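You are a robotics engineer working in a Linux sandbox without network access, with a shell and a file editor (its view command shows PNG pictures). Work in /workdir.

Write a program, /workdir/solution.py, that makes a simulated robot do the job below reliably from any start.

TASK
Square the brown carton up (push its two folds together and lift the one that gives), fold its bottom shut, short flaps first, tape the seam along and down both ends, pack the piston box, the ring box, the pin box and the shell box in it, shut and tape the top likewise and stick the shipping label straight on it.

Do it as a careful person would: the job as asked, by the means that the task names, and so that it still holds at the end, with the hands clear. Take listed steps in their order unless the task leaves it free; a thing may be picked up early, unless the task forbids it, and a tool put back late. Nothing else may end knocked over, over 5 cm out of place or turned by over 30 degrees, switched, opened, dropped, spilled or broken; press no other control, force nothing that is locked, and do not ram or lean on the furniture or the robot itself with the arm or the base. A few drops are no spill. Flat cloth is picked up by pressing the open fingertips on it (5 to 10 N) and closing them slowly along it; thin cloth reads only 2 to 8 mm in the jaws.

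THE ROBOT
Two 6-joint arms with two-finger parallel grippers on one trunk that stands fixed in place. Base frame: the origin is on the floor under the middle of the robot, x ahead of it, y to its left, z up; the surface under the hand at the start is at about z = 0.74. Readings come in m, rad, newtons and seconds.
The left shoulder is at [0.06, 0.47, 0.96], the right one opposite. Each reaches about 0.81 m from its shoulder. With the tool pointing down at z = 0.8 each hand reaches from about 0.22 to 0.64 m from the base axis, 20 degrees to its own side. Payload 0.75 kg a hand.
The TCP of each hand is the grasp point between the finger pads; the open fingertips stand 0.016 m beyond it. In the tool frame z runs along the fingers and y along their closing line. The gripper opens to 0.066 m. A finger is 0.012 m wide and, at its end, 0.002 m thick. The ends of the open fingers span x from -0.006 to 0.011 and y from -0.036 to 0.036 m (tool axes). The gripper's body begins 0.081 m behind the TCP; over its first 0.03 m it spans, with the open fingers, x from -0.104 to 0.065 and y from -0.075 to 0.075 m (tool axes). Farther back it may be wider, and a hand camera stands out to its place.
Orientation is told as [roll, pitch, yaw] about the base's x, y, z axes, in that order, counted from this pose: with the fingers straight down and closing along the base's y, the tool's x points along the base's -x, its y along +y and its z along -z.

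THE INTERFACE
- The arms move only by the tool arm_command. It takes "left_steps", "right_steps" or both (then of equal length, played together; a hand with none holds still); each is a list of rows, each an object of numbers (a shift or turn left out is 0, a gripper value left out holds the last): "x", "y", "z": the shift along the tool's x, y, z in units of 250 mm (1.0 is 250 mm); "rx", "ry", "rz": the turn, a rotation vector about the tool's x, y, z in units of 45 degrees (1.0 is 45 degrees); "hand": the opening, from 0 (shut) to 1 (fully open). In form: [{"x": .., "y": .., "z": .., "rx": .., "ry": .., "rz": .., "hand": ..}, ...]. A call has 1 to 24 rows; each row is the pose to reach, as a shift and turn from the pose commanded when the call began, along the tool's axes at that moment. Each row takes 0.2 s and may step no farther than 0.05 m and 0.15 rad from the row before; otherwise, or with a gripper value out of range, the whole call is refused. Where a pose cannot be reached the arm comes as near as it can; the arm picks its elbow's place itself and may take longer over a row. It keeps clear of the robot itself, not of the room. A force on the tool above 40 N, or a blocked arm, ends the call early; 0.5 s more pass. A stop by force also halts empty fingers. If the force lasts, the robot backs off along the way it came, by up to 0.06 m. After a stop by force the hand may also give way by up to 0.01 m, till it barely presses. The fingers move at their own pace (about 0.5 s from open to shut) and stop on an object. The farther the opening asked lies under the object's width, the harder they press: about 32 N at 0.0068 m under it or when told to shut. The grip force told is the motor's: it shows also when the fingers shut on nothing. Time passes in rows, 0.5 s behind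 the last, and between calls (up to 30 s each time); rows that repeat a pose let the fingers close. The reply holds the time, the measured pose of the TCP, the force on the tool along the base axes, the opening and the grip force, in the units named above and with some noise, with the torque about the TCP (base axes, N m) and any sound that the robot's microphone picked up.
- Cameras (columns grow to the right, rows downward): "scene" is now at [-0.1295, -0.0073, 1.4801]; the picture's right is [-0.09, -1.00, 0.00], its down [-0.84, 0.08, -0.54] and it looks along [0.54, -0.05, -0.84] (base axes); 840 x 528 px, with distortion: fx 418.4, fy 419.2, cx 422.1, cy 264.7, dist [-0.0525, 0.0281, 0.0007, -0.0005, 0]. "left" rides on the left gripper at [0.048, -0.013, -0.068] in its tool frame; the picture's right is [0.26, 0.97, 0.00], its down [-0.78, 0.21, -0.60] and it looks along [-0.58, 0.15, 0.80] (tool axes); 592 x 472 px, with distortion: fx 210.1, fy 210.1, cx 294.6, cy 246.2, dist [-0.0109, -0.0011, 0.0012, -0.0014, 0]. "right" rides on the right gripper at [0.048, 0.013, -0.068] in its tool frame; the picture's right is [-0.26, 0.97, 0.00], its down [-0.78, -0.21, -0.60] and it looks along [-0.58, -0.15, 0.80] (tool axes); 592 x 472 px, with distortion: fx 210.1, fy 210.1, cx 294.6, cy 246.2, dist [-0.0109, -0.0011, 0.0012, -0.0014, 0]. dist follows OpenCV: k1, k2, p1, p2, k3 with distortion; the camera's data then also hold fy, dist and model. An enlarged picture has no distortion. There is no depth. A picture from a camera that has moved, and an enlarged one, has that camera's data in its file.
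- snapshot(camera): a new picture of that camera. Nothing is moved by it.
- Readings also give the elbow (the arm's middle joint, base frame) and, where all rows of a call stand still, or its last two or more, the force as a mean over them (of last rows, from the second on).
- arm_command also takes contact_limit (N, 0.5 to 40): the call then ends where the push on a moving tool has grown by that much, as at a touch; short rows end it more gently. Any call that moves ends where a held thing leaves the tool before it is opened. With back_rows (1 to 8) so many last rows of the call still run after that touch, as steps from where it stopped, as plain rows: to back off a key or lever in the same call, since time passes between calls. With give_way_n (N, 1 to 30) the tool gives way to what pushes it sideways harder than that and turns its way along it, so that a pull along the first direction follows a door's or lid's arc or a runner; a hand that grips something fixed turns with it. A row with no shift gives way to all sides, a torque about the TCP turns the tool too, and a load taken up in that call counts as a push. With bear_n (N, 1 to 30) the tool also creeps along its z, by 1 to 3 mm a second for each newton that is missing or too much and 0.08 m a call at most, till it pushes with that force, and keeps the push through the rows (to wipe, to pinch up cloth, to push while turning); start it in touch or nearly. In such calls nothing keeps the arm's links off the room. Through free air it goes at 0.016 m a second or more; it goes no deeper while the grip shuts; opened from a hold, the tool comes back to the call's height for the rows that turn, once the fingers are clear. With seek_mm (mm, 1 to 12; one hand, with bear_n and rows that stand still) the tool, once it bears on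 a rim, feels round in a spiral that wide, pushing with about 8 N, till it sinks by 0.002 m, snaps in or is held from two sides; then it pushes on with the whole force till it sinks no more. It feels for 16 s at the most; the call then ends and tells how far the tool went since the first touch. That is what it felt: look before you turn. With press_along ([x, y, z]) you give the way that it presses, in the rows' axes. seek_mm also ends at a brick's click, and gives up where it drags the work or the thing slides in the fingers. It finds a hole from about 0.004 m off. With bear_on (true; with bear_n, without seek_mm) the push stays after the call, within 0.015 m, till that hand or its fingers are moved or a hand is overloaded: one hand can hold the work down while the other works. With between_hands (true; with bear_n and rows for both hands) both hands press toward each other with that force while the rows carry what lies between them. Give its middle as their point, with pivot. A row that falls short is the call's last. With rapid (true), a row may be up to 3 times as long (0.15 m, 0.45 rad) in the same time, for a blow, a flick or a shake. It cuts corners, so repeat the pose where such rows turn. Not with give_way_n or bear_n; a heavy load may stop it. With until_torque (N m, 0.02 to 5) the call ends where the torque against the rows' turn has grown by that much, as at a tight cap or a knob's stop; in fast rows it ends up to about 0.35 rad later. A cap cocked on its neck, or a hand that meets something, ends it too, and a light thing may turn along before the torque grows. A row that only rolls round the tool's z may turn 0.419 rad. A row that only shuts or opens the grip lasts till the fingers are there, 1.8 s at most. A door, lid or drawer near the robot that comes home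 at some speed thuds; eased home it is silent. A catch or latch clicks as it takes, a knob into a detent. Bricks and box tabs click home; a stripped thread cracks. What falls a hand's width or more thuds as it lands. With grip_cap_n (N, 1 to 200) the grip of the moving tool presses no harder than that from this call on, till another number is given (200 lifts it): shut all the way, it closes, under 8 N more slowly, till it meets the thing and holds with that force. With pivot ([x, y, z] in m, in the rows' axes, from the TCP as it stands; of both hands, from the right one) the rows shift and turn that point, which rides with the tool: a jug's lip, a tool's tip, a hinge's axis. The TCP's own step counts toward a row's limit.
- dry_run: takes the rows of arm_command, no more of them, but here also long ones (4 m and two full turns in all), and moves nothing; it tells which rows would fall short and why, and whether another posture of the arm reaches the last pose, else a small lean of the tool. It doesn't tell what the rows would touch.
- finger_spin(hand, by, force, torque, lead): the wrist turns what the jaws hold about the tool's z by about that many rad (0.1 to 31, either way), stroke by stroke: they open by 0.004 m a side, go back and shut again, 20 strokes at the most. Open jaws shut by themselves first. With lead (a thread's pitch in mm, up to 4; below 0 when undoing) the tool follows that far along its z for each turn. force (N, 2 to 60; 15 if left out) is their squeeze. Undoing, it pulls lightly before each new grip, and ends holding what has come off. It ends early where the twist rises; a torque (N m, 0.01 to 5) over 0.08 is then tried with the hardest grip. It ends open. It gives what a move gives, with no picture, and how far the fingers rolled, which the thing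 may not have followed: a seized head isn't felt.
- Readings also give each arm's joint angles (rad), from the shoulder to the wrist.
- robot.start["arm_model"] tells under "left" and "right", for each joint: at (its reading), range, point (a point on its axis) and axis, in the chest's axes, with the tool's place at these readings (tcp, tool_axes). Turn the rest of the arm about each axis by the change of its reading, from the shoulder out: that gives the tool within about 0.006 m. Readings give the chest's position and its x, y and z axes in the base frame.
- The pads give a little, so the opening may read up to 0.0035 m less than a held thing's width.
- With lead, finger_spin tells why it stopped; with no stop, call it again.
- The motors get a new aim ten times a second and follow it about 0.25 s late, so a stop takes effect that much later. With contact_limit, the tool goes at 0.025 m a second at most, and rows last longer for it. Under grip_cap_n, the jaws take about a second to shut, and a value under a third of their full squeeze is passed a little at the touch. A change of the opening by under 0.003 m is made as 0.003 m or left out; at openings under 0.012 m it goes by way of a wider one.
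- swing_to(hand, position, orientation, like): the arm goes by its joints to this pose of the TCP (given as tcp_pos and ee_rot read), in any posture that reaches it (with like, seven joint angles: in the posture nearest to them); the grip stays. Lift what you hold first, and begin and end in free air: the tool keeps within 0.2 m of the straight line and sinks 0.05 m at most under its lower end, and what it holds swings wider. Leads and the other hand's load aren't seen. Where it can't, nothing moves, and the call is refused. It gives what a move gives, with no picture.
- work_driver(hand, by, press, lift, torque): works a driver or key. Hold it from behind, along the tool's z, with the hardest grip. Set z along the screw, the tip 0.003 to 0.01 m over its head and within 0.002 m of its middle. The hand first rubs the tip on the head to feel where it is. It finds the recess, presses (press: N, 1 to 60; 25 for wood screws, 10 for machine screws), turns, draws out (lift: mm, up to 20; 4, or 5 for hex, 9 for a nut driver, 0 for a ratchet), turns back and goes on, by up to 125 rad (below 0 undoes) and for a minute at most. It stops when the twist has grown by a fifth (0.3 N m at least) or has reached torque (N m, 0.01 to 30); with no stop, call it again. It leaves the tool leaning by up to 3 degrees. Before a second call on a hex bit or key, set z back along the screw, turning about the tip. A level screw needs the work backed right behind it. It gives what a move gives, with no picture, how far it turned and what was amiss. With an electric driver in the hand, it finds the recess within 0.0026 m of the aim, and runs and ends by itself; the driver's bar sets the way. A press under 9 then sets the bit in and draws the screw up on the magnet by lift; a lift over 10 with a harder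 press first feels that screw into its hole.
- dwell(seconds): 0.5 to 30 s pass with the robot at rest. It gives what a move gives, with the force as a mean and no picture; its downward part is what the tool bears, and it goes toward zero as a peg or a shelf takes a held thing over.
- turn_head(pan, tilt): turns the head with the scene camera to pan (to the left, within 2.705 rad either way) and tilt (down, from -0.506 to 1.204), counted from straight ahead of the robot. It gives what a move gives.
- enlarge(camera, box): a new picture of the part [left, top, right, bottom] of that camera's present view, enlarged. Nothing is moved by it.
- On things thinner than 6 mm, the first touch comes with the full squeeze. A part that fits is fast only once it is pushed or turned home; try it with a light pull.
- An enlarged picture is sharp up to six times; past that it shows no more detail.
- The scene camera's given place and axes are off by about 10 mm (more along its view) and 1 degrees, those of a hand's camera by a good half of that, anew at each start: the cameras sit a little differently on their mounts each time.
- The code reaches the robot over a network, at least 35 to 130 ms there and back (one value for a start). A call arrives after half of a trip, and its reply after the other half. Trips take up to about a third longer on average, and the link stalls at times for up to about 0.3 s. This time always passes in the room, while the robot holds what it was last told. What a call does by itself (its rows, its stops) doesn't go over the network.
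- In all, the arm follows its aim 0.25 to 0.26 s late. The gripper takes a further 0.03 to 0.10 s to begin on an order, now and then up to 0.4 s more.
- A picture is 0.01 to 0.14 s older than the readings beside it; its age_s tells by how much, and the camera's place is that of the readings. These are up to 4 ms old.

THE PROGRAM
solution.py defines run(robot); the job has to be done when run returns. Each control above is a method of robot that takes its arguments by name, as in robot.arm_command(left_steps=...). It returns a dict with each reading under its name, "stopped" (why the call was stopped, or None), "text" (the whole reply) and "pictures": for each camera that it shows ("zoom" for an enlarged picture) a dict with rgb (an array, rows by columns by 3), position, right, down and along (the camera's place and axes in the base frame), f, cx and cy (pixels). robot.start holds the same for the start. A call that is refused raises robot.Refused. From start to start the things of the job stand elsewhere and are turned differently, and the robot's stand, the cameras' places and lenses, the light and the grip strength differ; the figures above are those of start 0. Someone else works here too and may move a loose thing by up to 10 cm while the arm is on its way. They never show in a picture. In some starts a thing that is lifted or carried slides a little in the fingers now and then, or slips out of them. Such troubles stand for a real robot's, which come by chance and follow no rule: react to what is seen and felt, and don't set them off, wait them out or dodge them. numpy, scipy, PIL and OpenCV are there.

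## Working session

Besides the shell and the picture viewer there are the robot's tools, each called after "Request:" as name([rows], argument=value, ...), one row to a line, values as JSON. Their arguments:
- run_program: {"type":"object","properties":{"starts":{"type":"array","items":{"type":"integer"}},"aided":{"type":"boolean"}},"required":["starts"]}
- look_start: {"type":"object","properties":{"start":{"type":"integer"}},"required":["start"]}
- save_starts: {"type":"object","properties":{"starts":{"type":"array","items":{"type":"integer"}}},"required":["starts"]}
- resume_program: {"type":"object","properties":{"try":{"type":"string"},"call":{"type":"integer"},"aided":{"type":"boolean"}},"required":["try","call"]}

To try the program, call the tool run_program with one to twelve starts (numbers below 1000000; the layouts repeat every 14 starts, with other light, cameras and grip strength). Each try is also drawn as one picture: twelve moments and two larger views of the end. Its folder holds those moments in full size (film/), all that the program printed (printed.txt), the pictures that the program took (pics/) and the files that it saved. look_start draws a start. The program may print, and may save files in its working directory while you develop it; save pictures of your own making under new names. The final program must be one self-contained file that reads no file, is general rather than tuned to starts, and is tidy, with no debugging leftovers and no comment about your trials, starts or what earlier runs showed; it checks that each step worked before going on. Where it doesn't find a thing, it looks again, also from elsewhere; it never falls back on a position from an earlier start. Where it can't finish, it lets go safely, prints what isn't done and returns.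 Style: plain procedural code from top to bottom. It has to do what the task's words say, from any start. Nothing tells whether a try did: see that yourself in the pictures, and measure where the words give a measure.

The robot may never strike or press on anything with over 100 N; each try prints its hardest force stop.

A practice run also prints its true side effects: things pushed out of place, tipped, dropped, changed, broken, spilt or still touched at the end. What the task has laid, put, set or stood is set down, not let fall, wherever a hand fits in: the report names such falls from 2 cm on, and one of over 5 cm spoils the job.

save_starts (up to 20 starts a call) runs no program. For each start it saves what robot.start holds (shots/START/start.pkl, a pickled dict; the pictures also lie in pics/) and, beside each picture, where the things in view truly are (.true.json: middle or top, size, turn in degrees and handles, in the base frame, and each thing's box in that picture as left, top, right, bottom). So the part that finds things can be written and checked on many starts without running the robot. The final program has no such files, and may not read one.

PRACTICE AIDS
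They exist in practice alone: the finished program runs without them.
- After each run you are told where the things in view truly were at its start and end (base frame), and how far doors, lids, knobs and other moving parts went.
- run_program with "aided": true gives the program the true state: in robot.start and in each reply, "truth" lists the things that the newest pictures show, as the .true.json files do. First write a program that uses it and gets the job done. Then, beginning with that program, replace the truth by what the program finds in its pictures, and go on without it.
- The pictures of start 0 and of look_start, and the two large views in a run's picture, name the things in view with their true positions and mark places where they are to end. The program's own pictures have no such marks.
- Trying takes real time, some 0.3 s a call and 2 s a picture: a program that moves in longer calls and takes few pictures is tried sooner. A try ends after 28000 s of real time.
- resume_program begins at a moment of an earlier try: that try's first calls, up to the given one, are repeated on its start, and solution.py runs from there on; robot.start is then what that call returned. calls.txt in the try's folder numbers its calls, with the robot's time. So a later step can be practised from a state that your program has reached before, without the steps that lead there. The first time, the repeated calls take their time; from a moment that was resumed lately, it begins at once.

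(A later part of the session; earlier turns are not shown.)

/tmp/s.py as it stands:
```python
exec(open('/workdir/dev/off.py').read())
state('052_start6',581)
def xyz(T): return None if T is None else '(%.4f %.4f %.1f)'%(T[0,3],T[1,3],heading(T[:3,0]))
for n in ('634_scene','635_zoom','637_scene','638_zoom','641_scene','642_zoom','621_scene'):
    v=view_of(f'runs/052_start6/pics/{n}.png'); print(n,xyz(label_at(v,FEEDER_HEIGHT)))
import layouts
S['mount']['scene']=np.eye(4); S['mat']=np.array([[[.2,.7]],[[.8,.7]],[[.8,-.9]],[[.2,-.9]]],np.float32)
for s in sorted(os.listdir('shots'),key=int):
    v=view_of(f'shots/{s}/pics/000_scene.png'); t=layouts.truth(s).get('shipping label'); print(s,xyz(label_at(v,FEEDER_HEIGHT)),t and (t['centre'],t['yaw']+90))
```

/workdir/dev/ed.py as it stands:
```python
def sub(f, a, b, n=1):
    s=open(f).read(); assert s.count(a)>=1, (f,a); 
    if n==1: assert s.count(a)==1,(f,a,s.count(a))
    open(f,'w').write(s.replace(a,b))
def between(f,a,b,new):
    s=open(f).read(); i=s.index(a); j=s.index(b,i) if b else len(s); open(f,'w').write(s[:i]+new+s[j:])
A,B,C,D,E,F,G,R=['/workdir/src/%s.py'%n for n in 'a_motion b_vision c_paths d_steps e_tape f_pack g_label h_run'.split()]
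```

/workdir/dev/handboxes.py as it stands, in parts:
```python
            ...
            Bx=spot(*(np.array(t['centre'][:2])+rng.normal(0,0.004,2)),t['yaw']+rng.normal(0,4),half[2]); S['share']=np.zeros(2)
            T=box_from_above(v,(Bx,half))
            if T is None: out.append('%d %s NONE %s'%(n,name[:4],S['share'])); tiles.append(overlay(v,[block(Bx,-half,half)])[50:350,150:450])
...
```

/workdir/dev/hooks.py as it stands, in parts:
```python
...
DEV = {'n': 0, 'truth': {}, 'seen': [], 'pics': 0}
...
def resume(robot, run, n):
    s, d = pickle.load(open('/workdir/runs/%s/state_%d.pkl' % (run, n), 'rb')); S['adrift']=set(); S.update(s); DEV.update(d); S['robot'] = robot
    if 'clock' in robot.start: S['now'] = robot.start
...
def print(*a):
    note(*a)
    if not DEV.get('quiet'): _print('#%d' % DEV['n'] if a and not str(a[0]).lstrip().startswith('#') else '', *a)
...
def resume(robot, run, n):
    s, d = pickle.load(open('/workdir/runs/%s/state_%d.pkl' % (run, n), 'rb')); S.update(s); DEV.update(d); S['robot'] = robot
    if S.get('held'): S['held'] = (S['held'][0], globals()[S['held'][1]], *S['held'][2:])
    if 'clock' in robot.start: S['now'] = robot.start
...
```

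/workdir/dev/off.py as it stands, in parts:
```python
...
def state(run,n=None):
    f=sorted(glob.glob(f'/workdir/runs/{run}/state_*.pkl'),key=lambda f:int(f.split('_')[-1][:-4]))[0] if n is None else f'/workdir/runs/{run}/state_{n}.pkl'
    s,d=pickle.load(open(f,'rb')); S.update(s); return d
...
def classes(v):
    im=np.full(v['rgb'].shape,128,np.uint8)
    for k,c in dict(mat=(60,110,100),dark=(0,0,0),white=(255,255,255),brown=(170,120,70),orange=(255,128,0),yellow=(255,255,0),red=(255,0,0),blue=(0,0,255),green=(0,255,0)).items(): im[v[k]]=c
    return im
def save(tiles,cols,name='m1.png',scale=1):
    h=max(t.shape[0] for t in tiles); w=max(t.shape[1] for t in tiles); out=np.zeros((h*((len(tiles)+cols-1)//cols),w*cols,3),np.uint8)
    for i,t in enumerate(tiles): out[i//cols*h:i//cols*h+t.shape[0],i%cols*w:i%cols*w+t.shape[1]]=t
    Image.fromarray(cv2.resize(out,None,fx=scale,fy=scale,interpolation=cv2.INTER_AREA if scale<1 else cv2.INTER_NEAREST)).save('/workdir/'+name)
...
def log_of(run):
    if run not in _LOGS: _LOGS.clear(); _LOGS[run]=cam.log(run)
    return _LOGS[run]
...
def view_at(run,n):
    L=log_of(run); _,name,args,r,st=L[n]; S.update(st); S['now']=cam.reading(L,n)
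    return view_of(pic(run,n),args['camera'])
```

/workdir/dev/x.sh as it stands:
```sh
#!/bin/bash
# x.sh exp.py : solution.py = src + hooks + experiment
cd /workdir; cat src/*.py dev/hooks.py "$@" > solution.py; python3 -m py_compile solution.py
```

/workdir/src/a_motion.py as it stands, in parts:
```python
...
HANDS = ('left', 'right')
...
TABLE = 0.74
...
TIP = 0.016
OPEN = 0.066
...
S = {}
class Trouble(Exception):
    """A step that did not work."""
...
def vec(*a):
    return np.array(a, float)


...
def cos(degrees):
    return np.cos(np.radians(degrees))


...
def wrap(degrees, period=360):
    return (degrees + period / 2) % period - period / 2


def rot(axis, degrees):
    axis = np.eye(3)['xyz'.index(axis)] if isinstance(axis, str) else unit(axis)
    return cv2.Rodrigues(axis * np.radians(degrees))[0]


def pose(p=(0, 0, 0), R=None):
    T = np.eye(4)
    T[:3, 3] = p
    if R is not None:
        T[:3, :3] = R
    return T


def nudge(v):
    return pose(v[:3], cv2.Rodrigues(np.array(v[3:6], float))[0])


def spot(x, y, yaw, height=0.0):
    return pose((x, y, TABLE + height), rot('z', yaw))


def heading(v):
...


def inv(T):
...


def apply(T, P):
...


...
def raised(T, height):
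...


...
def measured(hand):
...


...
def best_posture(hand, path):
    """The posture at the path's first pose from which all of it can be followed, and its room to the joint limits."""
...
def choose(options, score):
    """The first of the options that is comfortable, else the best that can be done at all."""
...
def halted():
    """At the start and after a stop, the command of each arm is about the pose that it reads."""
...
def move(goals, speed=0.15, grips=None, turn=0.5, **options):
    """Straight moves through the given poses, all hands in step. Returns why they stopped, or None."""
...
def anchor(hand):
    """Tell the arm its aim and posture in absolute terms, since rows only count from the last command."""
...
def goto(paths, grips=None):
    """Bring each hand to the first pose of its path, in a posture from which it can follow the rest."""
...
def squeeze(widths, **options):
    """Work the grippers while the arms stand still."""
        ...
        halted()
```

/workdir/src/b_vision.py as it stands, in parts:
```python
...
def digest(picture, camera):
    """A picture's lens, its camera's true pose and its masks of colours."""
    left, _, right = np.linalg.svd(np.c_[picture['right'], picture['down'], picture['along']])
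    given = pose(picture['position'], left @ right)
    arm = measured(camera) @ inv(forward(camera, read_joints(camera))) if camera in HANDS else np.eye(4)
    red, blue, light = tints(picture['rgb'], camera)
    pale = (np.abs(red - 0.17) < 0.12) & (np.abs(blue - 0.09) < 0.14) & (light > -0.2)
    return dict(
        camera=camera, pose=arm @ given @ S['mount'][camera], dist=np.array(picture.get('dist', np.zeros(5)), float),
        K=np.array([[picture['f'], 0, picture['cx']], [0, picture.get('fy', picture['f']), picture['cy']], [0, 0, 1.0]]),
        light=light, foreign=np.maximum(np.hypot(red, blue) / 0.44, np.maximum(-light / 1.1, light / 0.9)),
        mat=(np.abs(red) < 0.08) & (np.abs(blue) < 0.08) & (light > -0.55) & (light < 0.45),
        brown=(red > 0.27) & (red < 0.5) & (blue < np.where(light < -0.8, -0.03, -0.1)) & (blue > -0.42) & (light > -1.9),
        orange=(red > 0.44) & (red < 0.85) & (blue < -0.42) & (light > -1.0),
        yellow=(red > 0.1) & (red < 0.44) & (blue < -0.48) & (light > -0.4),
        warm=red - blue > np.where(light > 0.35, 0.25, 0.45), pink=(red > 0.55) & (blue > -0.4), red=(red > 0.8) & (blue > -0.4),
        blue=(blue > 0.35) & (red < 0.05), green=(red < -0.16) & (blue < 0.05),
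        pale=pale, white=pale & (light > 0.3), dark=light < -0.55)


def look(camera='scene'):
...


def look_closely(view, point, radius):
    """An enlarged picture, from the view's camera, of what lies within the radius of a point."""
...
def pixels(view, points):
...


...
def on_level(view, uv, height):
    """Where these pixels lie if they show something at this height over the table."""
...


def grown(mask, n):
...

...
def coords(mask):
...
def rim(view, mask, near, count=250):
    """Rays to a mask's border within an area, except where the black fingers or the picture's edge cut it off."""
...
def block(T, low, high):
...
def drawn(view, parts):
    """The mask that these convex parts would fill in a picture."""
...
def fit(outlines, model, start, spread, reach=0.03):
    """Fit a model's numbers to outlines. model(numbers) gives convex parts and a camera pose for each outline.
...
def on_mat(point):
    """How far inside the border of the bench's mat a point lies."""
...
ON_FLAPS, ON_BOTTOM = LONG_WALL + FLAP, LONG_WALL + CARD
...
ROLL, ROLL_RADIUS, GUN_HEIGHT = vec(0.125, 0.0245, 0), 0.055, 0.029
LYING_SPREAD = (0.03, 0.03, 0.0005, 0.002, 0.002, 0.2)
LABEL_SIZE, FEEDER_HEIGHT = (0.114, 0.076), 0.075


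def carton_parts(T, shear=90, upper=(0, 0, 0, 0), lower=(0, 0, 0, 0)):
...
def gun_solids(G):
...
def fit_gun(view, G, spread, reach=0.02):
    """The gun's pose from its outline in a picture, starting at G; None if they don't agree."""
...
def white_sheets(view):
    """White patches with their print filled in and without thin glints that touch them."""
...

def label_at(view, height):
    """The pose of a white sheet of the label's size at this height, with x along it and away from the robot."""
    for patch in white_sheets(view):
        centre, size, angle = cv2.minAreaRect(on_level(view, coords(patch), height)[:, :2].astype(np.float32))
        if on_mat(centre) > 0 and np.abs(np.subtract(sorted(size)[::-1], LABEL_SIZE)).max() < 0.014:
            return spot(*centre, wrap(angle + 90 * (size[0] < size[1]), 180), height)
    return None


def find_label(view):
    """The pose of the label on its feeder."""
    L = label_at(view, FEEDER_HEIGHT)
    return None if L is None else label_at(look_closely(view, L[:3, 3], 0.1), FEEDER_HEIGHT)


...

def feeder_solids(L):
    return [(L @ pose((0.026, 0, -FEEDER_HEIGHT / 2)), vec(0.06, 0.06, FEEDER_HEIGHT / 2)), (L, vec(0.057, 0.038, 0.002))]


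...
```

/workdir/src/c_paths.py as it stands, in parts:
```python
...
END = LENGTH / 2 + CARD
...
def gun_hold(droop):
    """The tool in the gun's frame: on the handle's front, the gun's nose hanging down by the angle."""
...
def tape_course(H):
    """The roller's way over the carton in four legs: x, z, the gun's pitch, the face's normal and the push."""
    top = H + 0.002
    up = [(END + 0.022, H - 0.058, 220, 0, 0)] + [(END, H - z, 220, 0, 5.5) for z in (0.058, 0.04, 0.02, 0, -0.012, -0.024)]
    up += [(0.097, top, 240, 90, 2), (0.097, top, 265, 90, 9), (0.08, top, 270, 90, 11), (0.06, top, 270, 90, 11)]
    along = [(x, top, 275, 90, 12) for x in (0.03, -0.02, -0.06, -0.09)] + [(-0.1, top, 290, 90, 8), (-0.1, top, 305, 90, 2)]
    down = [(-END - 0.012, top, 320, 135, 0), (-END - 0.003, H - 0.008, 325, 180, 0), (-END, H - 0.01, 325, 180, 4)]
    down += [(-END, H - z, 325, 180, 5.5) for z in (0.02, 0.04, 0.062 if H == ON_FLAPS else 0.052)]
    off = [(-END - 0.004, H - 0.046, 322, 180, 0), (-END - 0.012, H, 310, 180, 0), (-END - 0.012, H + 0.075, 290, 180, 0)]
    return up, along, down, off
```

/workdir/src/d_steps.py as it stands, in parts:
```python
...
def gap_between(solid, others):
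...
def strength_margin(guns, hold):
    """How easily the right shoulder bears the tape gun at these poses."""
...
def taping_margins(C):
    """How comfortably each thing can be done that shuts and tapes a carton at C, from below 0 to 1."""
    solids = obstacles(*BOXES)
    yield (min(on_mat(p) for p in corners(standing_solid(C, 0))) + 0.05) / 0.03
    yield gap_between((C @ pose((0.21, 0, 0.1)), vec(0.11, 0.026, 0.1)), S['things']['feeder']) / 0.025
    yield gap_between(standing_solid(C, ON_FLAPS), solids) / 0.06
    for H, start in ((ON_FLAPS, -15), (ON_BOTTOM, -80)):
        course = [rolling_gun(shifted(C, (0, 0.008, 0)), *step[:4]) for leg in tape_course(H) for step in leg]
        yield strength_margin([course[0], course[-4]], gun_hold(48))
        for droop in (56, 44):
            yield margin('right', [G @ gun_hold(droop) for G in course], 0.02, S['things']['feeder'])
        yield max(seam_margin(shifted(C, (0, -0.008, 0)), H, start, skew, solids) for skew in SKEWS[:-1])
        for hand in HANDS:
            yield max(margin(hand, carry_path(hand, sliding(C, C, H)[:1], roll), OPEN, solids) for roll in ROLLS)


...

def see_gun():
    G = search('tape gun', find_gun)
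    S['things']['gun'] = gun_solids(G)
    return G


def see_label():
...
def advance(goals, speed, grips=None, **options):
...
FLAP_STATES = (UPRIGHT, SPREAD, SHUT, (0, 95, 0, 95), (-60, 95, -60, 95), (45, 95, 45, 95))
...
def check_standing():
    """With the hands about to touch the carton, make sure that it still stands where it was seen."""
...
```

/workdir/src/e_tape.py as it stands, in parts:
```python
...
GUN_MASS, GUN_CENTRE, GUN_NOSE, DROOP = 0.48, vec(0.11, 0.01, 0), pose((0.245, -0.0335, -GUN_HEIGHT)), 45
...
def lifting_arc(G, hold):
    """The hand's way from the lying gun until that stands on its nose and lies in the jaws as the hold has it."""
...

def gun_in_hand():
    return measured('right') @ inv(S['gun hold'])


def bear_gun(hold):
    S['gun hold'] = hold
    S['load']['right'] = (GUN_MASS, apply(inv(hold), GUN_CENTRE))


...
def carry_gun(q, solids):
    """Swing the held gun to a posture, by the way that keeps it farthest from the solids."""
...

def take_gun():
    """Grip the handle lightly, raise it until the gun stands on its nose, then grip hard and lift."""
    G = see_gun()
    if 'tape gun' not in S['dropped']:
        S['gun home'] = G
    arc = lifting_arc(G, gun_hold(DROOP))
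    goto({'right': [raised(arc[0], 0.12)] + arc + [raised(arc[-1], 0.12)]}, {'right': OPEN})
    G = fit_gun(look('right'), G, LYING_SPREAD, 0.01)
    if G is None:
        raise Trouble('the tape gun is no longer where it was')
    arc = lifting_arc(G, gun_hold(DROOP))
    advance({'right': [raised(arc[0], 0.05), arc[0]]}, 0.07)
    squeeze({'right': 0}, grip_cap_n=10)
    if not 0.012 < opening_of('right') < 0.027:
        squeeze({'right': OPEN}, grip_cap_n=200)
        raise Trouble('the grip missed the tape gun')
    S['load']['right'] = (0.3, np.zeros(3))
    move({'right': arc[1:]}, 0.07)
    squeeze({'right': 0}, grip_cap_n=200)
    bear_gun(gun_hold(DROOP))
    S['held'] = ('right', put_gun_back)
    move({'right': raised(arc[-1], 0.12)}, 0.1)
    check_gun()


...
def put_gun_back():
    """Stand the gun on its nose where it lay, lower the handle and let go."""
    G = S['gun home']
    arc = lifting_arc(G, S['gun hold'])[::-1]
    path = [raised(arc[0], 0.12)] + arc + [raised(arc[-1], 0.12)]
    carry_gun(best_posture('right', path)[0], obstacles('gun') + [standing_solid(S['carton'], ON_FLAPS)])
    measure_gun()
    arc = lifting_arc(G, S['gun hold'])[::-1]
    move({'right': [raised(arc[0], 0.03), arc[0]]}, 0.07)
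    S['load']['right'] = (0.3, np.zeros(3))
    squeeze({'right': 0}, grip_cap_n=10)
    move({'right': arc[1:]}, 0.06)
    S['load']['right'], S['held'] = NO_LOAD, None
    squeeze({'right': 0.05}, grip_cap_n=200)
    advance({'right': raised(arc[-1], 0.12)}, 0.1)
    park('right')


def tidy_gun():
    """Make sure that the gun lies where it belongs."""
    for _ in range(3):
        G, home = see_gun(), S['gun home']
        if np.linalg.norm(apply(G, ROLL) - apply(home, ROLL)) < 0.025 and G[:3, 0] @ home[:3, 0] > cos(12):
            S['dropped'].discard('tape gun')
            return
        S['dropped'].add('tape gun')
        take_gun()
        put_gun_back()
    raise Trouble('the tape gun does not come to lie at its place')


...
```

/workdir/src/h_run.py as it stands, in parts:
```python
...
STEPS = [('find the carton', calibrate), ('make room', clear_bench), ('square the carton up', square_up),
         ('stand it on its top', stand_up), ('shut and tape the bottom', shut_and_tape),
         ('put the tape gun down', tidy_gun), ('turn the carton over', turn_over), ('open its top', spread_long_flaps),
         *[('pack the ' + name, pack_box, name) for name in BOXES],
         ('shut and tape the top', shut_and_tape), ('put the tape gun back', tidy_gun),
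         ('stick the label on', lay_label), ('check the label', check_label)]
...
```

```bash
cd /workdir && sed -i 's/np.where(light > 0.35, 0.25, 0.45)/np.where(light > 0.15, 0.24, 0.45)/' src/b_vision.py && python3 dev/guns.py $(ls runs | grep '^05[78]') | cut -c1-330; sed -i 's/box_from_above(v,(Bx,half))/box_from_above(v,name,Bx,half)/' dev/handboxes.py; python3 dev/handboxes.py 058_start22 058_start9 058_start12 058_start17 057_start7 057_start3| cut -c1-600
```

```text
057_start0 R 10,2/1
057_start1 
057_start2 R 14,6/2 | R 15,6/2
057_start3 R 18,7/2
057_start4 R 7,5/1 | R 8,6/1 | R 8,6/1 | R 8,6/1 | R 8,5/1
057_start5 R 20,2/1
057_start7 h 3,-1/-0 | R 6,-2/1 | Sr 0,-0/-1 | Sr498 NONE
057_start8 
058_start10 h 3,4/0 | R 3,4/1 | h 2,5/0
058_start11 h 6,-0/1 | Sr 8,-3/2 | h 6,-0/1 | Sr 8,-3/1 | h 6,-0/1 | Sr 8,-3/2 | h 5,-1/0 | Sr 8,-3/1
058_start12 h -6,-2/-1 | R -0,2/0 | h -6,-1/-0 | R -0,2/1
058_start13 h -0,1/-0
058_start15 h -3,1/-0 | R 4,1/1 | R 5,1/2
058_start17 R 19,4/2 | R 19,5/2
058_start22 
058_start9 
058_start22 she -5,-3/-1 | she -4,-3/-1 | rin -7,-2/-1 | rin -6,-2/-1 | pin -6,-3/-1 | pin -6,-3/-1 | pis -11,-4/-1 | pis -11,-4/-1 | pis -12,-4/-1 | pis -12,-4/-1 | pis -11,-4/-1 | pis -12,-4/-2 | pis -12,-4/-1 | pis -12,-4/-1 | pis -11,-4/-1 | pis -11,-3/-1 | pis -12,-3/-1 | pis -12,-3/-1 | pis -12,-4/-1 | pis -13,-4/-1 | pis -12,-3/-1 | pis -10,-4/-1
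058_start9 pin 3,0/-0 | pin 3,-0/-0 | she 3,0/-1 | she 3,0/-1 | pis 1,-0/-1 | pis 2,0/-1 | pis 2,-0/-1 | pis 1,-1/-0 | pis 2,-0/-1 | pis 2,-0/-1 | pis 1,-0/-1 | pis 2,-0/-1 | pis 2,-0/-1 | pis 1,-0/-1 | pis 2,-0/-1 | pis 2,-0/-1 | pis 1,-0/-1 | pis 1,-0/-1 | pis 2,-0/-1 | pis 1,-0/-1
058_start12 pin -2,-3/-1 | pin -2,-3/-1 | rin -0,-4/-1 | rin -1,-4/-1 | pis -4,-8/-1 | pis -1,-5/-1 | pis -0,-5/-1 | rin 0,-3/-1 | rin 0,-3/-1 | pin -0,-4/-0 | pin -1,-4/-1 | she -1,-2/-1 | she -1,-2/-1
058_start17 pin 0,4/0 | pin 0,3/0 | pis 0,5/0 | pis 1,5/1 | she 2,5/1 | she 1,7/1 | rin 5,6/1 | rin 1,4/1 | rin 0,4/1 | pis -2,7/0 | pis -1,7/0 | rin -0,6/1 | rin -1,7/1 | pin -0,4/1 | pin -0,3/2 | she 0,4/0 | she -0,3/0
057_start7 pin 4,-2/0 | pin 4,-2/0 | pis 3,-1/0 | pis 4,-2/0 | she 1,-3/-1 | she 2,-3/-1 | pis 4,-2/-1 | pis 4,-2/-1 | rin 2,-4/-1 | rin 3,-4/-0 | pin 6,-1/1 | pin 6,-1/-0 | pin 7,-2/0
057_start3 pin -1,5/-0 | pin -1,5/0 | pis -1,7/0 | pis -1,7/0 | she -0,8/1 | she 0,7/1 | rin -2,5/1 | rin -1,5/1 | pis -4,7/1 | pis -3,8/1 | rin -1,8/1 | rin -1,8/1 | pin -2,5/1 | pin -7,4/1 | pin -2,6/1 | pin -3,6/-0 | pin -2,6/0 | pin -2,6/1
103 [-1.703  0.344 -0.279  0.     0.   ] [4.982 4.073 0.747 0.    0.   ] [-12.619  -7.909  -1.521   0.      0.   ] [6.521 8.087 1.744 0.    0.   ]
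```

```bash
cd /workdir && cat > /tmp/ed2.py <<'E'
exec(open('/workdir/dev/ed.py').read())
between(B,"def find_label","def feeder_solids",'''def label_thirds(L, droop, bends):
    """The frames at which the thirds of a label begin that hangs in a curve from its -x end, and that of its free end."""
    frames = [L @ pose((-LABEL_SIZE[0] / 2, 0, 0))]
    for bend in bends:
        frames[-1] = frames[-1] @ pose(R=rot('y', bend * droop))
        frames.append(frames[-1] @ pose((LABEL_SIZE[0] / 3, 0, 0)))
    return frames


def fit_label(view, L, droop, bends=FROM_JAWS):
    """The pose of the label and how far it droops, from its outline and guesses at both; None if it isn't there."""
    def parts(x):
        return [block(T, (0, -LABEL_SIZE[1] / 2, 0), (LABEL_SIZE[0] / 3, LABEL_SIZE[1] / 2, 0.0002))
                for T in label_thirds(L @ nudge(x), x[6], bends)[:3]]

    start = vec(0, 0, 0, 0, 0, 0, droop)
    near = grown(drawn(view, parts(start)), 5)
    sheets = [sheet for sheet in white_sheets(view) if (sheet & near).sum() > 0.3 * near.sum()]
    if not sheets:
        return None
    x, share = fit([rim(view, sheets[0], sheets[0])], lambda x: (parts(x), [view['pose']]), start,
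                   (0.01, 0.01, 0.0005, 0.01, 0.001, 0.2, 6), 0.015)
    return (L @ nudge(x), x[6]) if share > 0.7 else None


def find_label(view):
    """The pose of a level label that has its free end where the one on the feeder has it."""
    L = label_at(view, FEEDER_HEIGHT)
    if L is None:
        return None
    seen = fit_label(look_closely(view, L[:3, 3], 0.1), L @ pose(R=rot('z', 180)), 0, FROM_FEEDER)
    if seen is None:
        return None
    end = label_thirds(*seen, FROM_FEEDER)[-1]
    return pose(end[:3, 3], rot('z', heading(-end[:3, 0]))) @ pose((LABEL_SIZE[0] / 2, 0, 0))


''')
sub(B,"LABEL_SIZE)).max() < 0.014","LABEL_SIZE)).max() < 0.03")
sub(B,"LABEL_SIZE, FEEDER_HEIGHT = (0.114, 0.076), 0.075\n","LABEL_SIZE, FEEDER_HEIGHT = (0.114, 0.076), 0.075\nFROM_JAWS, FROM_FEEDER = (0.7, 0.35, 0.15), (0.0, 0.6, 0.4)\n")
# gun
between(E,"def gun_in_hand","def bear_gun",'''def lifting_path(G, hold):
    arc = lifting_arc(G, hold)
    return [raised(arc[0], 0.12)] + arc + [raised(arc[-1], 0.12)]


def within_wrist(G, hold, room):
    """The lying gun's pose, turned about the grip by as little as leaves the wrist this much room to lift it."""
    turned = [G @ pose(hold[:3, 3], rot('z', angle)) @ pose(-hold[:3, 3]) for angle in sorted(range(-12, 13), key=abs)]
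    return choose(turned, lambda G: min(best_posture('right', lifting_path(G, hold))[1] / room,
                                        min(gap_between(solid, S['things']['feeder']) for solid in gun_solids(G)) / 0.01))


def gun_in_hand():
    return measured('right') @ inv(S['gun hold'])


''')
between(E,"def take_gun","    squeeze({'right': 0}, grip_cap_n=10)",'''def take_gun(G):
    """Grip the handle lightly, raise it until the gun stands on its nose, then grip hard and lift."""
    hold = gun_hold(DROOP)
    goto({'right': lifting_path(within_wrist(G, hold, 0.02), hold)}, {'right': OPEN})
    G = fit_gun(look('right'), G, LYING_SPREAD, 0.01)
    if G is None:
        raise Trouble('the tape gun is no longer where it was')
    if 'tape gun' not in S['dropped']:
        S['gun home'] = G
    above, *arc, lifted = lifting_path(within_wrist(G, hold, 0.02), hold)
    goto({'right': [above, *arc, lifted]})
    advance({'right': [raised(arc[0], 0.05), arc[0]]}, 0.07)
''')
sub(E,"""    bear_gun(gun_hold(DROOP))
    S['held'] = ('right', put_gun_back)
    move({'right': raised(arc[-1], 0.12)}, 0.1)
""","""    bear_gun(hold)
    S['held'] = ('right', put_gun_back)
    move({'right': lifted}, 0.1)
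""")
sub(E,"""    G = S['gun home']
    arc = lifting_arc(G, S['gun hold'])[::-1]
    path = [raised(arc[0], 0.12)] + arc + [raised(arc[-1], 0.12)]
    carry_gun(""","""    G = within_wrist(S['gun home'], S['gun hold'], 0.09)
    path = lifting_path(G, S['gun hold'])[::-1]
    carry_gun(""")
sub(E,"if np.linalg.norm(apply(G, ROLL) - apply(home, ROLL)) < 0.025 and G[:3, 0] @ home[:3, 0] > cos(12):","if np.linalg.norm(apply(G, GUN_CENTRE) - apply(home, GUN_CENTRE)) < 0.033 and G[:3, 0] @ home[:3, 0] > cos(22):")
sub(E,"        take_gun()\n        put_gun_back()","        take_gun(G)\n        put_gun_back()")
sub(E,"    see_gun()\n    see_label()\n    if taping","    G = see_gun()\n    see_label()\n    if taping")
sub(E,"    take_gun()\n    check_standing()","    take_gun(G)\n    check_standing()")
sub(C,"""for z in (0.02, 0.04, 0.062 if H == ON_FLAPS else 0.052)]
    off = [(-END - 0.004, H - 0.046, 322, 180, 0), (-END - 0.012, H, 310, 180, 0),""","""for z in (0.02, 0.04, 0.062 if H == ON_FLAPS else 0.052, 0.035, 0.014)]
    off = [(-END - 0.006, H - 0.012, 322, 180, 0), (-END - 0.012, H, 310, 180, 0),""")
sub(D,"strength_margin([course[0], course[-4]], gun_hold(48))","strength_margin([course[0], course[-6]], gun_hold(48))")
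E
python3 /tmp/ed2.py && cat > dev/labels.py <<'E'
"""find_label on stored pictures against the truth"""
exec(open('/workdir/dev/off.py').read())
tiles=[]
for run in sys.argv[1:]:
    state(run); L=log_of(run); out=[]
    for n in sorted(L):
        _,nm,args,r,st=L[n]
        if nm!='snapshot' or n<66 or args['camera']!='scene' or n+1 not in L or L[n+1][1]!='enlarge': continue
        t=next((t for t in r.get('truth',[]) if t['name']=='shipping label'),None)
        if t is None or t['centre'][2]>0.82 or t['centre'][0]<0.55: continue
        b=np.reshape(L[n+1][2]['box'],(2,2))
        if b[1,1]-b[0,1]>110: continue
        v=view_at(run,n)
        if np.linalg.norm(pixels(v,[t['centre']])[0]-b.mean(0))>15: continue
        z=view_at(run,n+1); look_closely=lambda *a:z; T=find_label(v); O=label_at(z,FEEDER_HEIGHT)
        if T is None: out.append('%d NONE'%n); tiles.append(cv2.resize(z['rgb'],(480,380)))
        else: out.append('%d: %s z%.0f'%(n,'-' if O is None else ((T[:2,3]-O[:2,3])*1000).round().astype(int),(T[2,3]-TABLE-FEEDER_HEIGHT)*1000))
    print(run,' | '.join(out))
if tiles: save(tiles[:12],4)
E
python3 dev/labels.py $(ls runs | grep '^05[78]') | cut -c1-330
```

```text
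057_start0 150: [0 0] z-1 | 324: [0 0] z-1 | 575: [0 0] z-1 | 666: [0 0] z-1 | 669: [0 0] z-1
057_start1 75: [0 0] z0 | 249: [0 0] z0 | 336: [0 0] z0 | 423: [0 0] z0
057_start2 74: [0 0] z-0 | 228: [0 0] z-0 | 502: [0 0] z1 | 593: [0 0] z1
057_start3 76: [0 0] z-0 | 272: [0 0] z-0
057_start4 73: [0 0] z-0 | 195: [0 0] z-0 | 494: [0 0] z-0 | 568: [0 0] z-0 | 632: [0 0] z-0 | 696: [0 0] z0 | 776: [0 0] z0
057_start5 76: [0 0] z-0 | 272 NONE
057_start7 83: [0 0] z-0 | 234: [0 0] z-1
057_start8 73: [0 0] z0 | 188: [0 0] z-0 | 230: [0 0] z0 | 272: [0 0] z0
058_start10 76: [0 0] z-1 | 214: [0 0] z-1 | 469: [0 0] z-1 | 504: [0 0] z-1 | 540: [0 0] z-1 | 576: [0 0] z-1
058_start11 78: [1 0] z-0 | 179: [1 0] z-0 | 228: [0 0] z0 | 277: [0 0] z-0 | 326: [0 0] z1
058_start12 75: [0 1] z0 | 225: [0 0] z0 | 464: [0 0] z0 | 546: [0 0] z0 | 620: [0 0] z-0 | 623: [0 0] z0 | 645: [4 0] z-7 | 648: [4 0] z-7 | 666: [4 0] z-7 | 669: [4 0] z-7
058_start13 73: [0 0] z-1 | 190: [0 0] z-0 | 225: [0 1] z6 | 260: [1 1] z8 | 285: [0 0] z-6
058_start15 74: [0 0] z-0 | 280: [0 0] z-0 | 538: [0 0] z-0 | 628: [0 0] z0 | 632: [0 0] z-0
058_start17 76: [0 0] z-1 | 269: [0 0] z-1 | 517: [0 0] z-0 | 555: [0 0] z-0 | 571: [0 0] z-1 | 586: [0 0] z-1
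058_start22 73: [0 0] z0 | 196: [0 0] z0 | 246: [0 0] z0 | 296: [0 0] z-0
058_start9 85: [0 0] z-1 | 217: [0 0] z-1 | 304: [0 0] z-1 | 391: [0 0] z-1
```

View /workdir/m1.png

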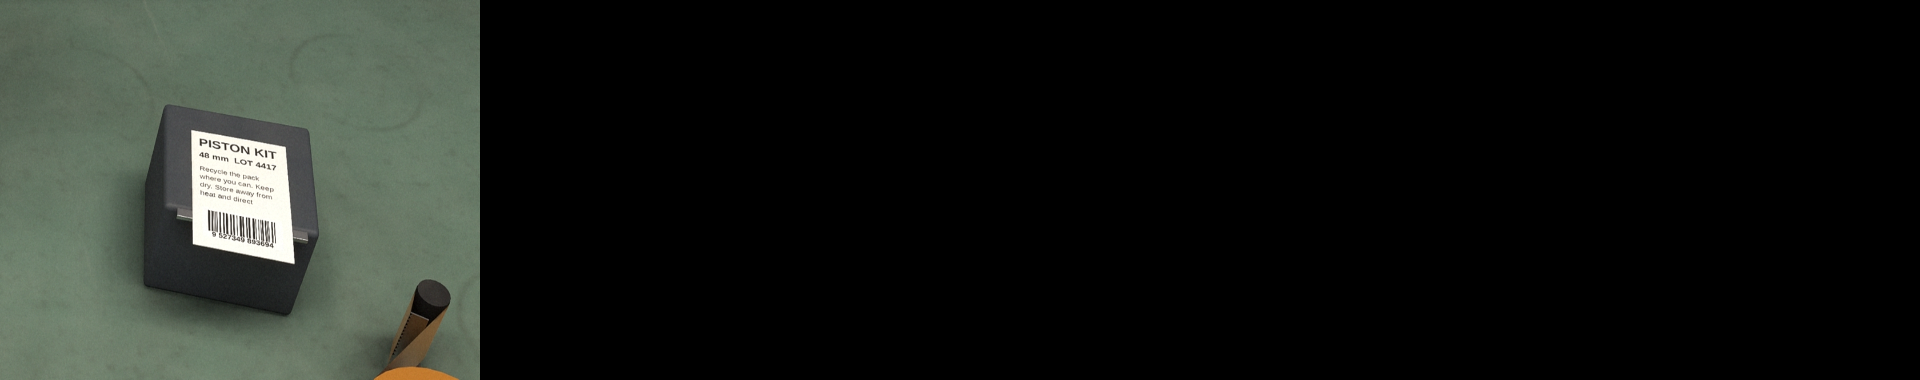

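```bash
cd /workdir && cat > /tmp/ed3.py <<'E'
exec(open('/workdir/dev/ed.py').read())
sub(B,"""    seen = fit_label(look_closely(view, L[:3, 3], 0.1), L @ pose(R=rot('z', 180)), 0, FROM_FEEDER)
""","""    view = look_closely(view, L[:3, 3], 0.1)
    seen = fit_label(dict(view, dark=np.zeros_like(view['dark'])), L @ pose(R=rot('z', 180)), 0, FROM_FEEDER)
""")
E
python3 /tmp/ed3.py; python3 dev/labels.py $(ls runs | grep '^05[78]') | cut -c1-330
```

```text
057_start0 150: [0 0] z-1 | 324: [0 0] z-1 | 575: [0 0] z-1 | 666: [0 0] z-1 | 669: [0 0] z-1
057_start1 75: [0 0] z-1 | 249: [0 0] z-1 | 336: [0 0] z-1 | 423: [0 0] z-1
057_start2 74: [0 0] z-1 | 228: [0 0] z-1 | 502: [0 0] z-1 | 593: [0 0] z-1
057_start3 76: [0 0] z-1 | 272: [0 0] z-1
057_start4 73: [0 0] z-0 | 195: [0 0] z-0 | 494: [0 0] z-0 | 568: [0 0] z-0 | 632: [0 0] z-0 | 696: [0 0] z-0 | 776: [0 0] z-0
057_start5 76: [0 0] z-1 | 272 NONE
057_start7 83: [0 0] z-1 | 234: [0 0] z-1
057_start8 73: [0 0] z-0 | 188: [0 0] z-0 | 230: [0 0] z-0 | 272: [0 0] z-0
058_start10 76: [0 0] z-0 | 214: [0 0] z-0 | 469: [0 0] z-0 | 504: [0 0] z-0 | 540: [0 0] z-0 | 576: [0 0] z-0
058_start11 78: [1 0] z-1 | 179: [1 0] z-1 | 228: [0 0] z-1 | 277: [0 0] z-1 | 326: [0 0] z-1
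058_start12 75: [0 0] z-1 | 225: [0 0] z-1 | 464: [0 0] z-1 | 546: [0 0] z-1 | 620: [0 0] z-1 | 623: [0 0] z-1 | 645: [4 0] z-7 | 648: [4 0] z-7 | 666: [4 0] z-7 | 669: [4 0] z-7
058_start13 73: [0 0] z-1 | 190: [0 0] z-1 | 225: [0 0] z-1 | 260: [0 0] z-1 | 285: [0 0] z-1
058_start15 74: [0 0] z-0 | 280: [0 0] z-0 | 538: [0 0] z-0 | 628: [0 0] z-0 | 632: [0 0] z-0
058_start17 76: [0 0] z-1 | 269: [0 0] z-1 | 517: [0 0] z-1 | 555: [0 0] z-1 | 571: [0 0] z-1 | 586: [0 0] z-1
058_start22 73: [0 0] z-1 | 196: [0 0] z-1 | 246: [0 0] z-1 | 296: [0 0] z-1
058_start9 85: [0 0] z-1 | 217: [0 0] z-1 | 304: [0 0] z-1 | 391: [0 0] z-1
```

```bash
cd /workdir && cat > /tmp/t9.py <<'E'
exec(open('/workdir/dev/off.py').read())
run='057_start5'; state(run); v=view_at(run,272); z=view_at(run,273)
for p in white_sheets(v):
    c,s,a=cv2.minAreaRect(on_level(v,coords(p),FEEDER_HEIGHT)[:,:2].astype(np.float32)); print(np.round(c,3),np.round(s,3),round(a),on_mat(c))
L=label_at(v,FEEDER_HEIGHT); print(L)
save([v['rgb'],classes(v)],2)
E
python3 /tmp/t9.py
```

```text
[0.912 0.089] [0.582 0.585] 80 0.12095635495477362
[0.908 0.783] [0.718 0.388] 23 -0.29852862467443103
[1.789 0.432] [0.274 0.644] 0 -0.7631558999452178
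[ 0.308 -0.872] [0.137 0.076] 53 -0.03042229379714744
[ 0.238 -0.828] [0.061 0.114] 0 0.0010016276863136222
[ 0.661 -0.427] [0.076 0.117] 76 0.3817032185132073
[1.035 0.901] [0.267 0.144] 48 -0.41974389921794314
[ 0.505 -1.007] [0.041 0.057] 0 -0.1650455587680478
[ 1.832 -1.589] [0.066 0.403] 45 -1.0896306892221033
[0.448 0.258] [0.035 0.044] 19 0.21310627974794327
[0.529 0.404] [0.046 0.036] 39 0.08332460908246926
[[ 0.005  1.     0.     0.238]
 [-1.     0.005  0.    -0.828]
 [ 0.     0.     1.     0.815]
 [ 0.     0.     0.     1.   ]]
```

```bash
cd /workdir && cat > /tmp/ed4.py <<'E'
exec(open('/workdir/dev/ed.py').read())
between(B,"def label_at","def label_thirds",'''def label_places(view):
    """Poses of white sheets of about the label's size at the feeder's height, with x toward the robot; the best first."""
    found = []
    for patch in white_sheets(view):
        centre, size, angle = cv2.minAreaRect(on_level(view, coords(patch), FEEDER_HEIGHT)[:, :2].astype(np.float32))
        misfit = np.abs(np.subtract(sorted(size)[::-1], LABEL_SIZE)).max()
        if on_mat(centre) > 0.02 and misfit < 0.03:
            found.append((misfit, *centre, wrap(angle + 90 * (size[0] < size[1]), 180) + 180))
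    return [spot(*item[1:], FEEDER_HEIGHT) for item in sorted(found)]


''')
between(B,"    L = label_at(view, FEEDER_HEIGHT)\n    if L is None:","def feeder_solids",'''    for L in label_places(view):
        closer = look_closely(view, L[:3, 3], 0.1)
        seen = fit_label(dict(closer, dark=np.zeros_like(closer['dark'])), L, 0, FROM_FEEDER)
        if seen is not None:
            end = label_thirds(*seen, FROM_FEEDER)[-1]
            return pose(end[:3, 3], rot('z', heading(-end[:3, 0]))) @ pose((LABEL_SIZE[0] / 2, 0, 0))
    return None


''')
E
python3 /tmp/ed4.py; sed -i 's/O=label_at(z,FEEDER_HEIGHT)/O=(label_places(z)+[None])[0]/' dev/labels.py; python3 dev/labels.py 057_start5 058_start12 | cut -c1-330; grep -n "label_at" src/*.py
dev/x.sh dev/e0.py
```

```text
057_start5 76: [0 0] z-1 | 272: [0 0] z-1
058_start12 75: [0 0] z-1 | 225: [0 0] z-1 | 464: [0 0] z-1 | 546: [0 0] z-1 | 620: [0 0] z-1 | 623: [0 0] z-1 | 645: [4 0] z-7 | 648: [4 0] z-7 | 666: [4 0] z-7 | 669: [4 0] z-7
```

```bash
cd /workdir && echo "go_on('058_start12', 606, 14)" > dev/e1.py && dev/x.sh dev/e1.py
```

```text
(no output)
```

Request:
resume_program(try="058_start12", call=606, aided=true)

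```text
start 12: the program ran to its end; ended at 1175 s after 51 calls; force stops 0; side effects: none; picture: runs/059_start12/film.png
truly, at the start (base frame, m): brown carton middle [0.461, 0.123, 0.742], turned -72.0 degrees; piston box middle [0.646, 0.112, 0.766], turned -57.0 degrees; brown carton inside top [0.419, 0.109, 0.818], turned -72.0 degrees; ring box middle [0.496, 0.386, 0.75], turned -52.0 degrees; pin box middle [0.382, 0.285, 0.752], turned -120.0 degrees; shell box middle [0.294, 0.326, 0.754], turned -17.0 degrees; shipping label middle [0.672, -0.2, 0.815], turned -76.0 degrees; brown carton left wall middle [0.452, 0.152, 0.748], turned to 2.0 degrees (shut 90.0, open 0.0); brown carton left bottom flap middle [0.371, 0.126, 0.748], turned to 0.0 degrees (shut 90.0, open 0.0); brown carton left top flap middle [0.533, 0.178, 0.748], turned to 0.0 degrees (shut 90.0, open 0.0); brown carton front bottom flap middle [0.377, 0.096, 0.742], turned to 0.0 degrees (shut 90.0, open 0.0); brown carton front top flap middle [0.546, 0.15, 0.742], turned to 0.0 degrees (shut 90.0, open 0.0); brown carton back bottom flap middle [0.422, -0.047, 0.751], turned to 0.0 degrees (shut 90.0, open 0.0); brown carton back wall middle [0.507, -0.02, 0.751], turned to 178.0 degrees (shut 90.0, open 0.0); brown carton back top flap middle [0.592, 0.007, 0.751], turned to 0.0 degrees (shut 90.0, open 0.0)
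truly, at the end (base frame, m): brown carton middle [0.453, 0.023, 0.792], turned -91.0 degrees; brown carton inside top [0.376, 0.024, 0.748], turned -91.0 degrees; ring box middle [0.41, -0.02, 0.757], turned 88.0 degrees; pin box middle [0.381, 0.048, 0.759], turned -90.0 degrees; shell box middle [0.421, 0.043, 0.76], turned -90.0 degrees; shipping label middle [0.405, 0.02, 0.845], turned -2.0 degrees
truly, parts that move: brown carton left wall turns from 90 (shut) to 0 (open) degrees: 2 at the start, 2 to 135 on the way, 87.4 at the end; brown carton left bottom flap turns from 90 (shut) to 0 (open) degrees: 0 at the start, 0 to 163.6 on the way, 89.7 at the end; brown carton left top flap turns from 90 (shut) to 0 (open) degrees: 0 at the start, 0 to 165.6 on the way, 96.9 at the end; brown carton front bottom flap turns from 90 (shut) to 0 (open) degrees: 0 at the start, 0 to 90.5 on the way, 90 at the end; brown carton front top flap turns from 90 (shut) to 0 (open) degrees: 0 at the start, -105.7 to 90.5 on the way, 90.5 at the end; brown carton back bottom flap turns from 90 (shut) to 0 (open) degrees: 0 at the start, 0 to 90.4 on the way, 90 at the end; brown carton back wall turns from 90 (shut) to 0 (open) degrees: 178 at the start, 45 to 178 on the way, 92.6 at the end; brown carton back top flap turns from 90 (shut) to 0 (open) degrees: 0 at the start, -127.6 to 90.5 on the way, 90.1 at the end
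#657 The carton is packed, taped and labelled.
```

```bash
cd /workdir && cat >> dev/hooks.py <<'E'
def go_at(run, n, at, first, last=99, **changes):
    """like go_on, but at call `at`, with the state kept at call n"""
    global wake
    def wake(robot):
        resume(robot, run, n); DEV['n'] = at; S.update(changes); halted()
        for hand in HANDS: anchor(hand)
    STEPS[:] = STEPS[first:last]
E
echo "go_at('058_start12', 606, 631, 14)" > dev/e1.py && dev/x.sh dev/e1.py
```

```text
(no output)
```

Request:
resume_program(try="058_start12", call=631, aided=true)

```text
start 12: the program ran to its end; ended at 1246 s after 86 calls; force stops 0; side effects: none; picture: runs/060_start12/film.png
truly, at the start (base frame, m): brown carton middle [0.461, 0.123, 0.742], turned -72.0 degrees; piston box middle [0.646, 0.112, 0.766], turned -57.0 degrees; brown carton inside top [0.419, 0.109, 0.818], turned -72.0 degrees; ring box middle [0.496, 0.386, 0.75], turned -52.0 degrees; pin box middle [0.382, 0.285, 0.752], turned -120.0 degrees; shell box middle [0.294, 0.326, 0.754], turned -17.0 degrees; shipping label middle [0.672, -0.2, 0.815], turned -76.0 degrees; brown carton left wall middle [0.452, 0.152, 0.748], turned to 2.0 degrees (shut 90.0, open 0.0); brown carton left bottom flap middle [0.371, 0.126, 0.748], turned to 0.0 degrees (shut 90.0, open 0.0); brown carton left top flap middle [0.533, 0.178, 0.748], turned to 0.0 degrees (shut 90.0, open 0.0); brown carton front bottom flap middle [0.377, 0.096, 0.742], turned to 0.0 degrees (shut 90.0, open 0.0); brown carton front top flap middle [0.546, 0.15, 0.742], turned to 0.0 degrees (shut 90.0, open 0.0); brown carton back bottom flap middle [0.422, -0.047, 0.751], turned to 0.0 degrees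 (shut 90.0, open 0.0); brown carton back wall middle [0.507, -0.02, 0.751], turned to 178.0 degrees (shut 90.0, open 0.0); brown carton back top flap middle [0.592, 0.007, 0.751], turned to 0.0 degrees (shut 90.0, open 0.0)
truly, at the end (base frame, m): brown carton middle [0.454, 0.023, 0.792], turned -91.0 degrees; shipping label middle [0.593, -0.22, 0.75], turned -76.0 degrees
truly, parts that move: brown carton left wall turns from 90 (shut) to 0 (open) degrees: 2 at the start, 2 to 87.4 on the way, 87.4 at the end; brown carton left bottom flap turns from 90 (shut) to 0 (open) degrees: 0 at the start, 0 to 0 on the way, 0 at the end; brown carton left top flap turns from 90 (shut) to 0 (open) degrees: 0 at the start, 0 to 97 on the way, 97 at the end; brown carton front bottom flap turns from 90 (shut) to 0 (open) degrees: 0 at the start, 0 to 0 on the way, 0 at the end; brown carton front top flap turns from 90 (shut) to 0 (open) degrees: 0 at the start, 0 to 90.5 on the way, 90.5 at the end; brown carton back bottom flap turns from 90 (shut) to 0 (open) degrees: 0 at the start, 0 to 0 on the way, 0 at the end; brown carton back wall turns from 90 (shut) to 0 (open) degrees: 178 at the start, 92.6 to 178 on the way, 92.6 at the end; brown carton back top flap turns from 90 (shut) to 0 (open) degrees: 0 at the start, 0 to 90.3 on the way, 90.2 at the end
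#652 lay label: the label is not in the hand
#673 lay label: the label is not in the hand
#694 lay label: the label is not in the hand
#715 lay label: the label is not in the hand
#715 Not done: stick the label on, check the label.
```

```bash
cd /workdir && cat > /tmp/t5.py <<'E'
exec(open('/workdir/dev/off.py').read())
run='060_start12'; state('058_start12',606); L=log_of(run)
for m in range(min(L),min(max(L)+1,680)):
    r=L[m][3]; t=[x for x in r.get('truth',[]) if 'shipping label' in x['name']]
    if L[m][1]=='arm_command':
        S.update(L[m][4]); S['now']=r; M=measured('right')
        print(m,len(L[m][2].get('right_steps',[])),apply(M,(0,0,TIP)),M[:3,2],r.get('right_opening'),r.get('right_wrist_force'),[(x['centre'],x.get('yaw'),x.get('tilt')) for x in t][:2])
    elif L[m][1]=='enlarge': print(m,'zoom')
E
python3 /tmp/t5.py | cut -c1-330; ls runs/060_start12/film
```

```text
635 zoom
637 zoom
638 12 [ 0.531 -0.241  0.931] [ 0.8    0.2   -0.566] 0.028 [0.6, -0.2, 1.7] [([0.628, -0.209, 0.812], -75.0, 4)]
640 zoom
641 8 [ 0.541 -0.24   0.81 ] [ 0.794  0.195 -0.576] 0.028 [-3.6, -3.4, 2.1] [([0.628, -0.209, 0.812], -75.0, 4)]
642 5 [ 0.58  -0.231  0.811] [ 0.797  0.196 -0.571] 0.028 [-4.3, -2.1, 1.1] [([0.628, -0.209, 0.812], -75.0, 4)]
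643 4 [ 0.581 -0.23   0.811] [ 0.795  0.198 -0.573] 0.0 [-2.9, -0.8, 2.7] [([0.628, -0.209, 0.815], -76.0, 17)]
644 16 [ 0.492 -0.252  0.946] [ 0.796  0.195 -0.574] 0.0 [-0.5, 0.3, -2.6] [([0.607, -0.216, 0.781], -76.0, 47)]
646 zoom
647 19 [ 0.408 -0.014  0.98 ] [ 0.041  0.966 -0.254] 0.0 [-3.8, -3.5, -0.4] [([0.593, -0.22, 0.75], -76.0, 7)]
649 zoom
650 6 [ 0.408 -0.013  0.916] [ 0.037  0.965 -0.26 ] 0.0 [0.5, -0.1, 1.7] [([0.593, -0.22, 0.75], -76.0, 7)]
652 zoom
653 8 [ 0.407 -0.038  1.01 ] [ 0.035  0.964 -0.264] 0.0 [-0.2, -0.5, -3.3] [([0.593, -0.22, 0.75], -76.0, 7)]
654 11 [ 0.341 -0.188  1.414] [0.266 0.928 0.261] 0.0 [-0.2, 1.1, -3.3] [([0.593, -0.22, 0.75], -76.0, 7)]
656 zoom
658 zoom
659 18 [ 0.436 -0.221  0.935] [ 0.951  0.18  -0.25 ] 0.028 [1.6, 0.4, 2.0] [([0.593, -0.22, 0.75], -76.0, 7)]
661 zoom
662 8 [ 0.444 -0.221  0.815] [ 0.95   0.175 -0.26 ] 0.028 [-2.0, -1.7, 3.0] [([0.593, -0.22, 0.75], -76.0, 7)]
663 6 [ 0.484 -0.213  0.815] [ 0.949  0.175 -0.261] 0.028 [-3.4, -2.4, 2.9] [([0.593, -0.22, 0.75], -76.0, 7)]
664 4 [ 0.484 -0.214  0.814] [ 0.948  0.174 -0.266] 0.0 [-1.8, -2.6, 1.7] [([0.593, -0.22, 0.75], -76.0, 7)]
665 16 [ 0.396 -0.228  0.952] [ 0.948  0.179 -0.264] 0.0 [2.2, 3.0, -3.2] [([0.593, -0.22, 0.75], -76.0, 7)]
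667 zoom
668 16 [ 0.407 -0.013  0.981] [ 0.042  0.966 -0.255] 0.0 [-3.9, -3.0, 0.8] [([0.593, -0.22, 0.75], -76.0, 7)]
670 zoom
671 6 [ 0.408 -0.014  0.917] [ 0.042  0.965 -0.258] 0.0 [0.5, 1.3, 0.9] [([0.593, -0.22, 0.75], -76.0, 7)]
673 zoom
674 8 [ 0.408 -0.038  1.011] [ 0.039  0.964 -0.262] 0.0 [0.4, -0.2, -2.7] [([0.593, -0.22, 0.75], -76.0, 7)]
675 11 [ 0.341 -0.188  1.413] [0.27  0.925 0.266] 0.0 [-1.6, 0.9, -2.2] [([0.593, -0.22, 0.75], -76.0, 7)]
677 zoom
679 zoom
00_1091s.png
01_1136s.png
02_1155s.png
03_1163s.png
04_1168s.png
05_1183s.png
06_1192s.png
07_1207s.png
08_1214s.png
09_1220s.png
10_1238s.png
11_1246s.png
```

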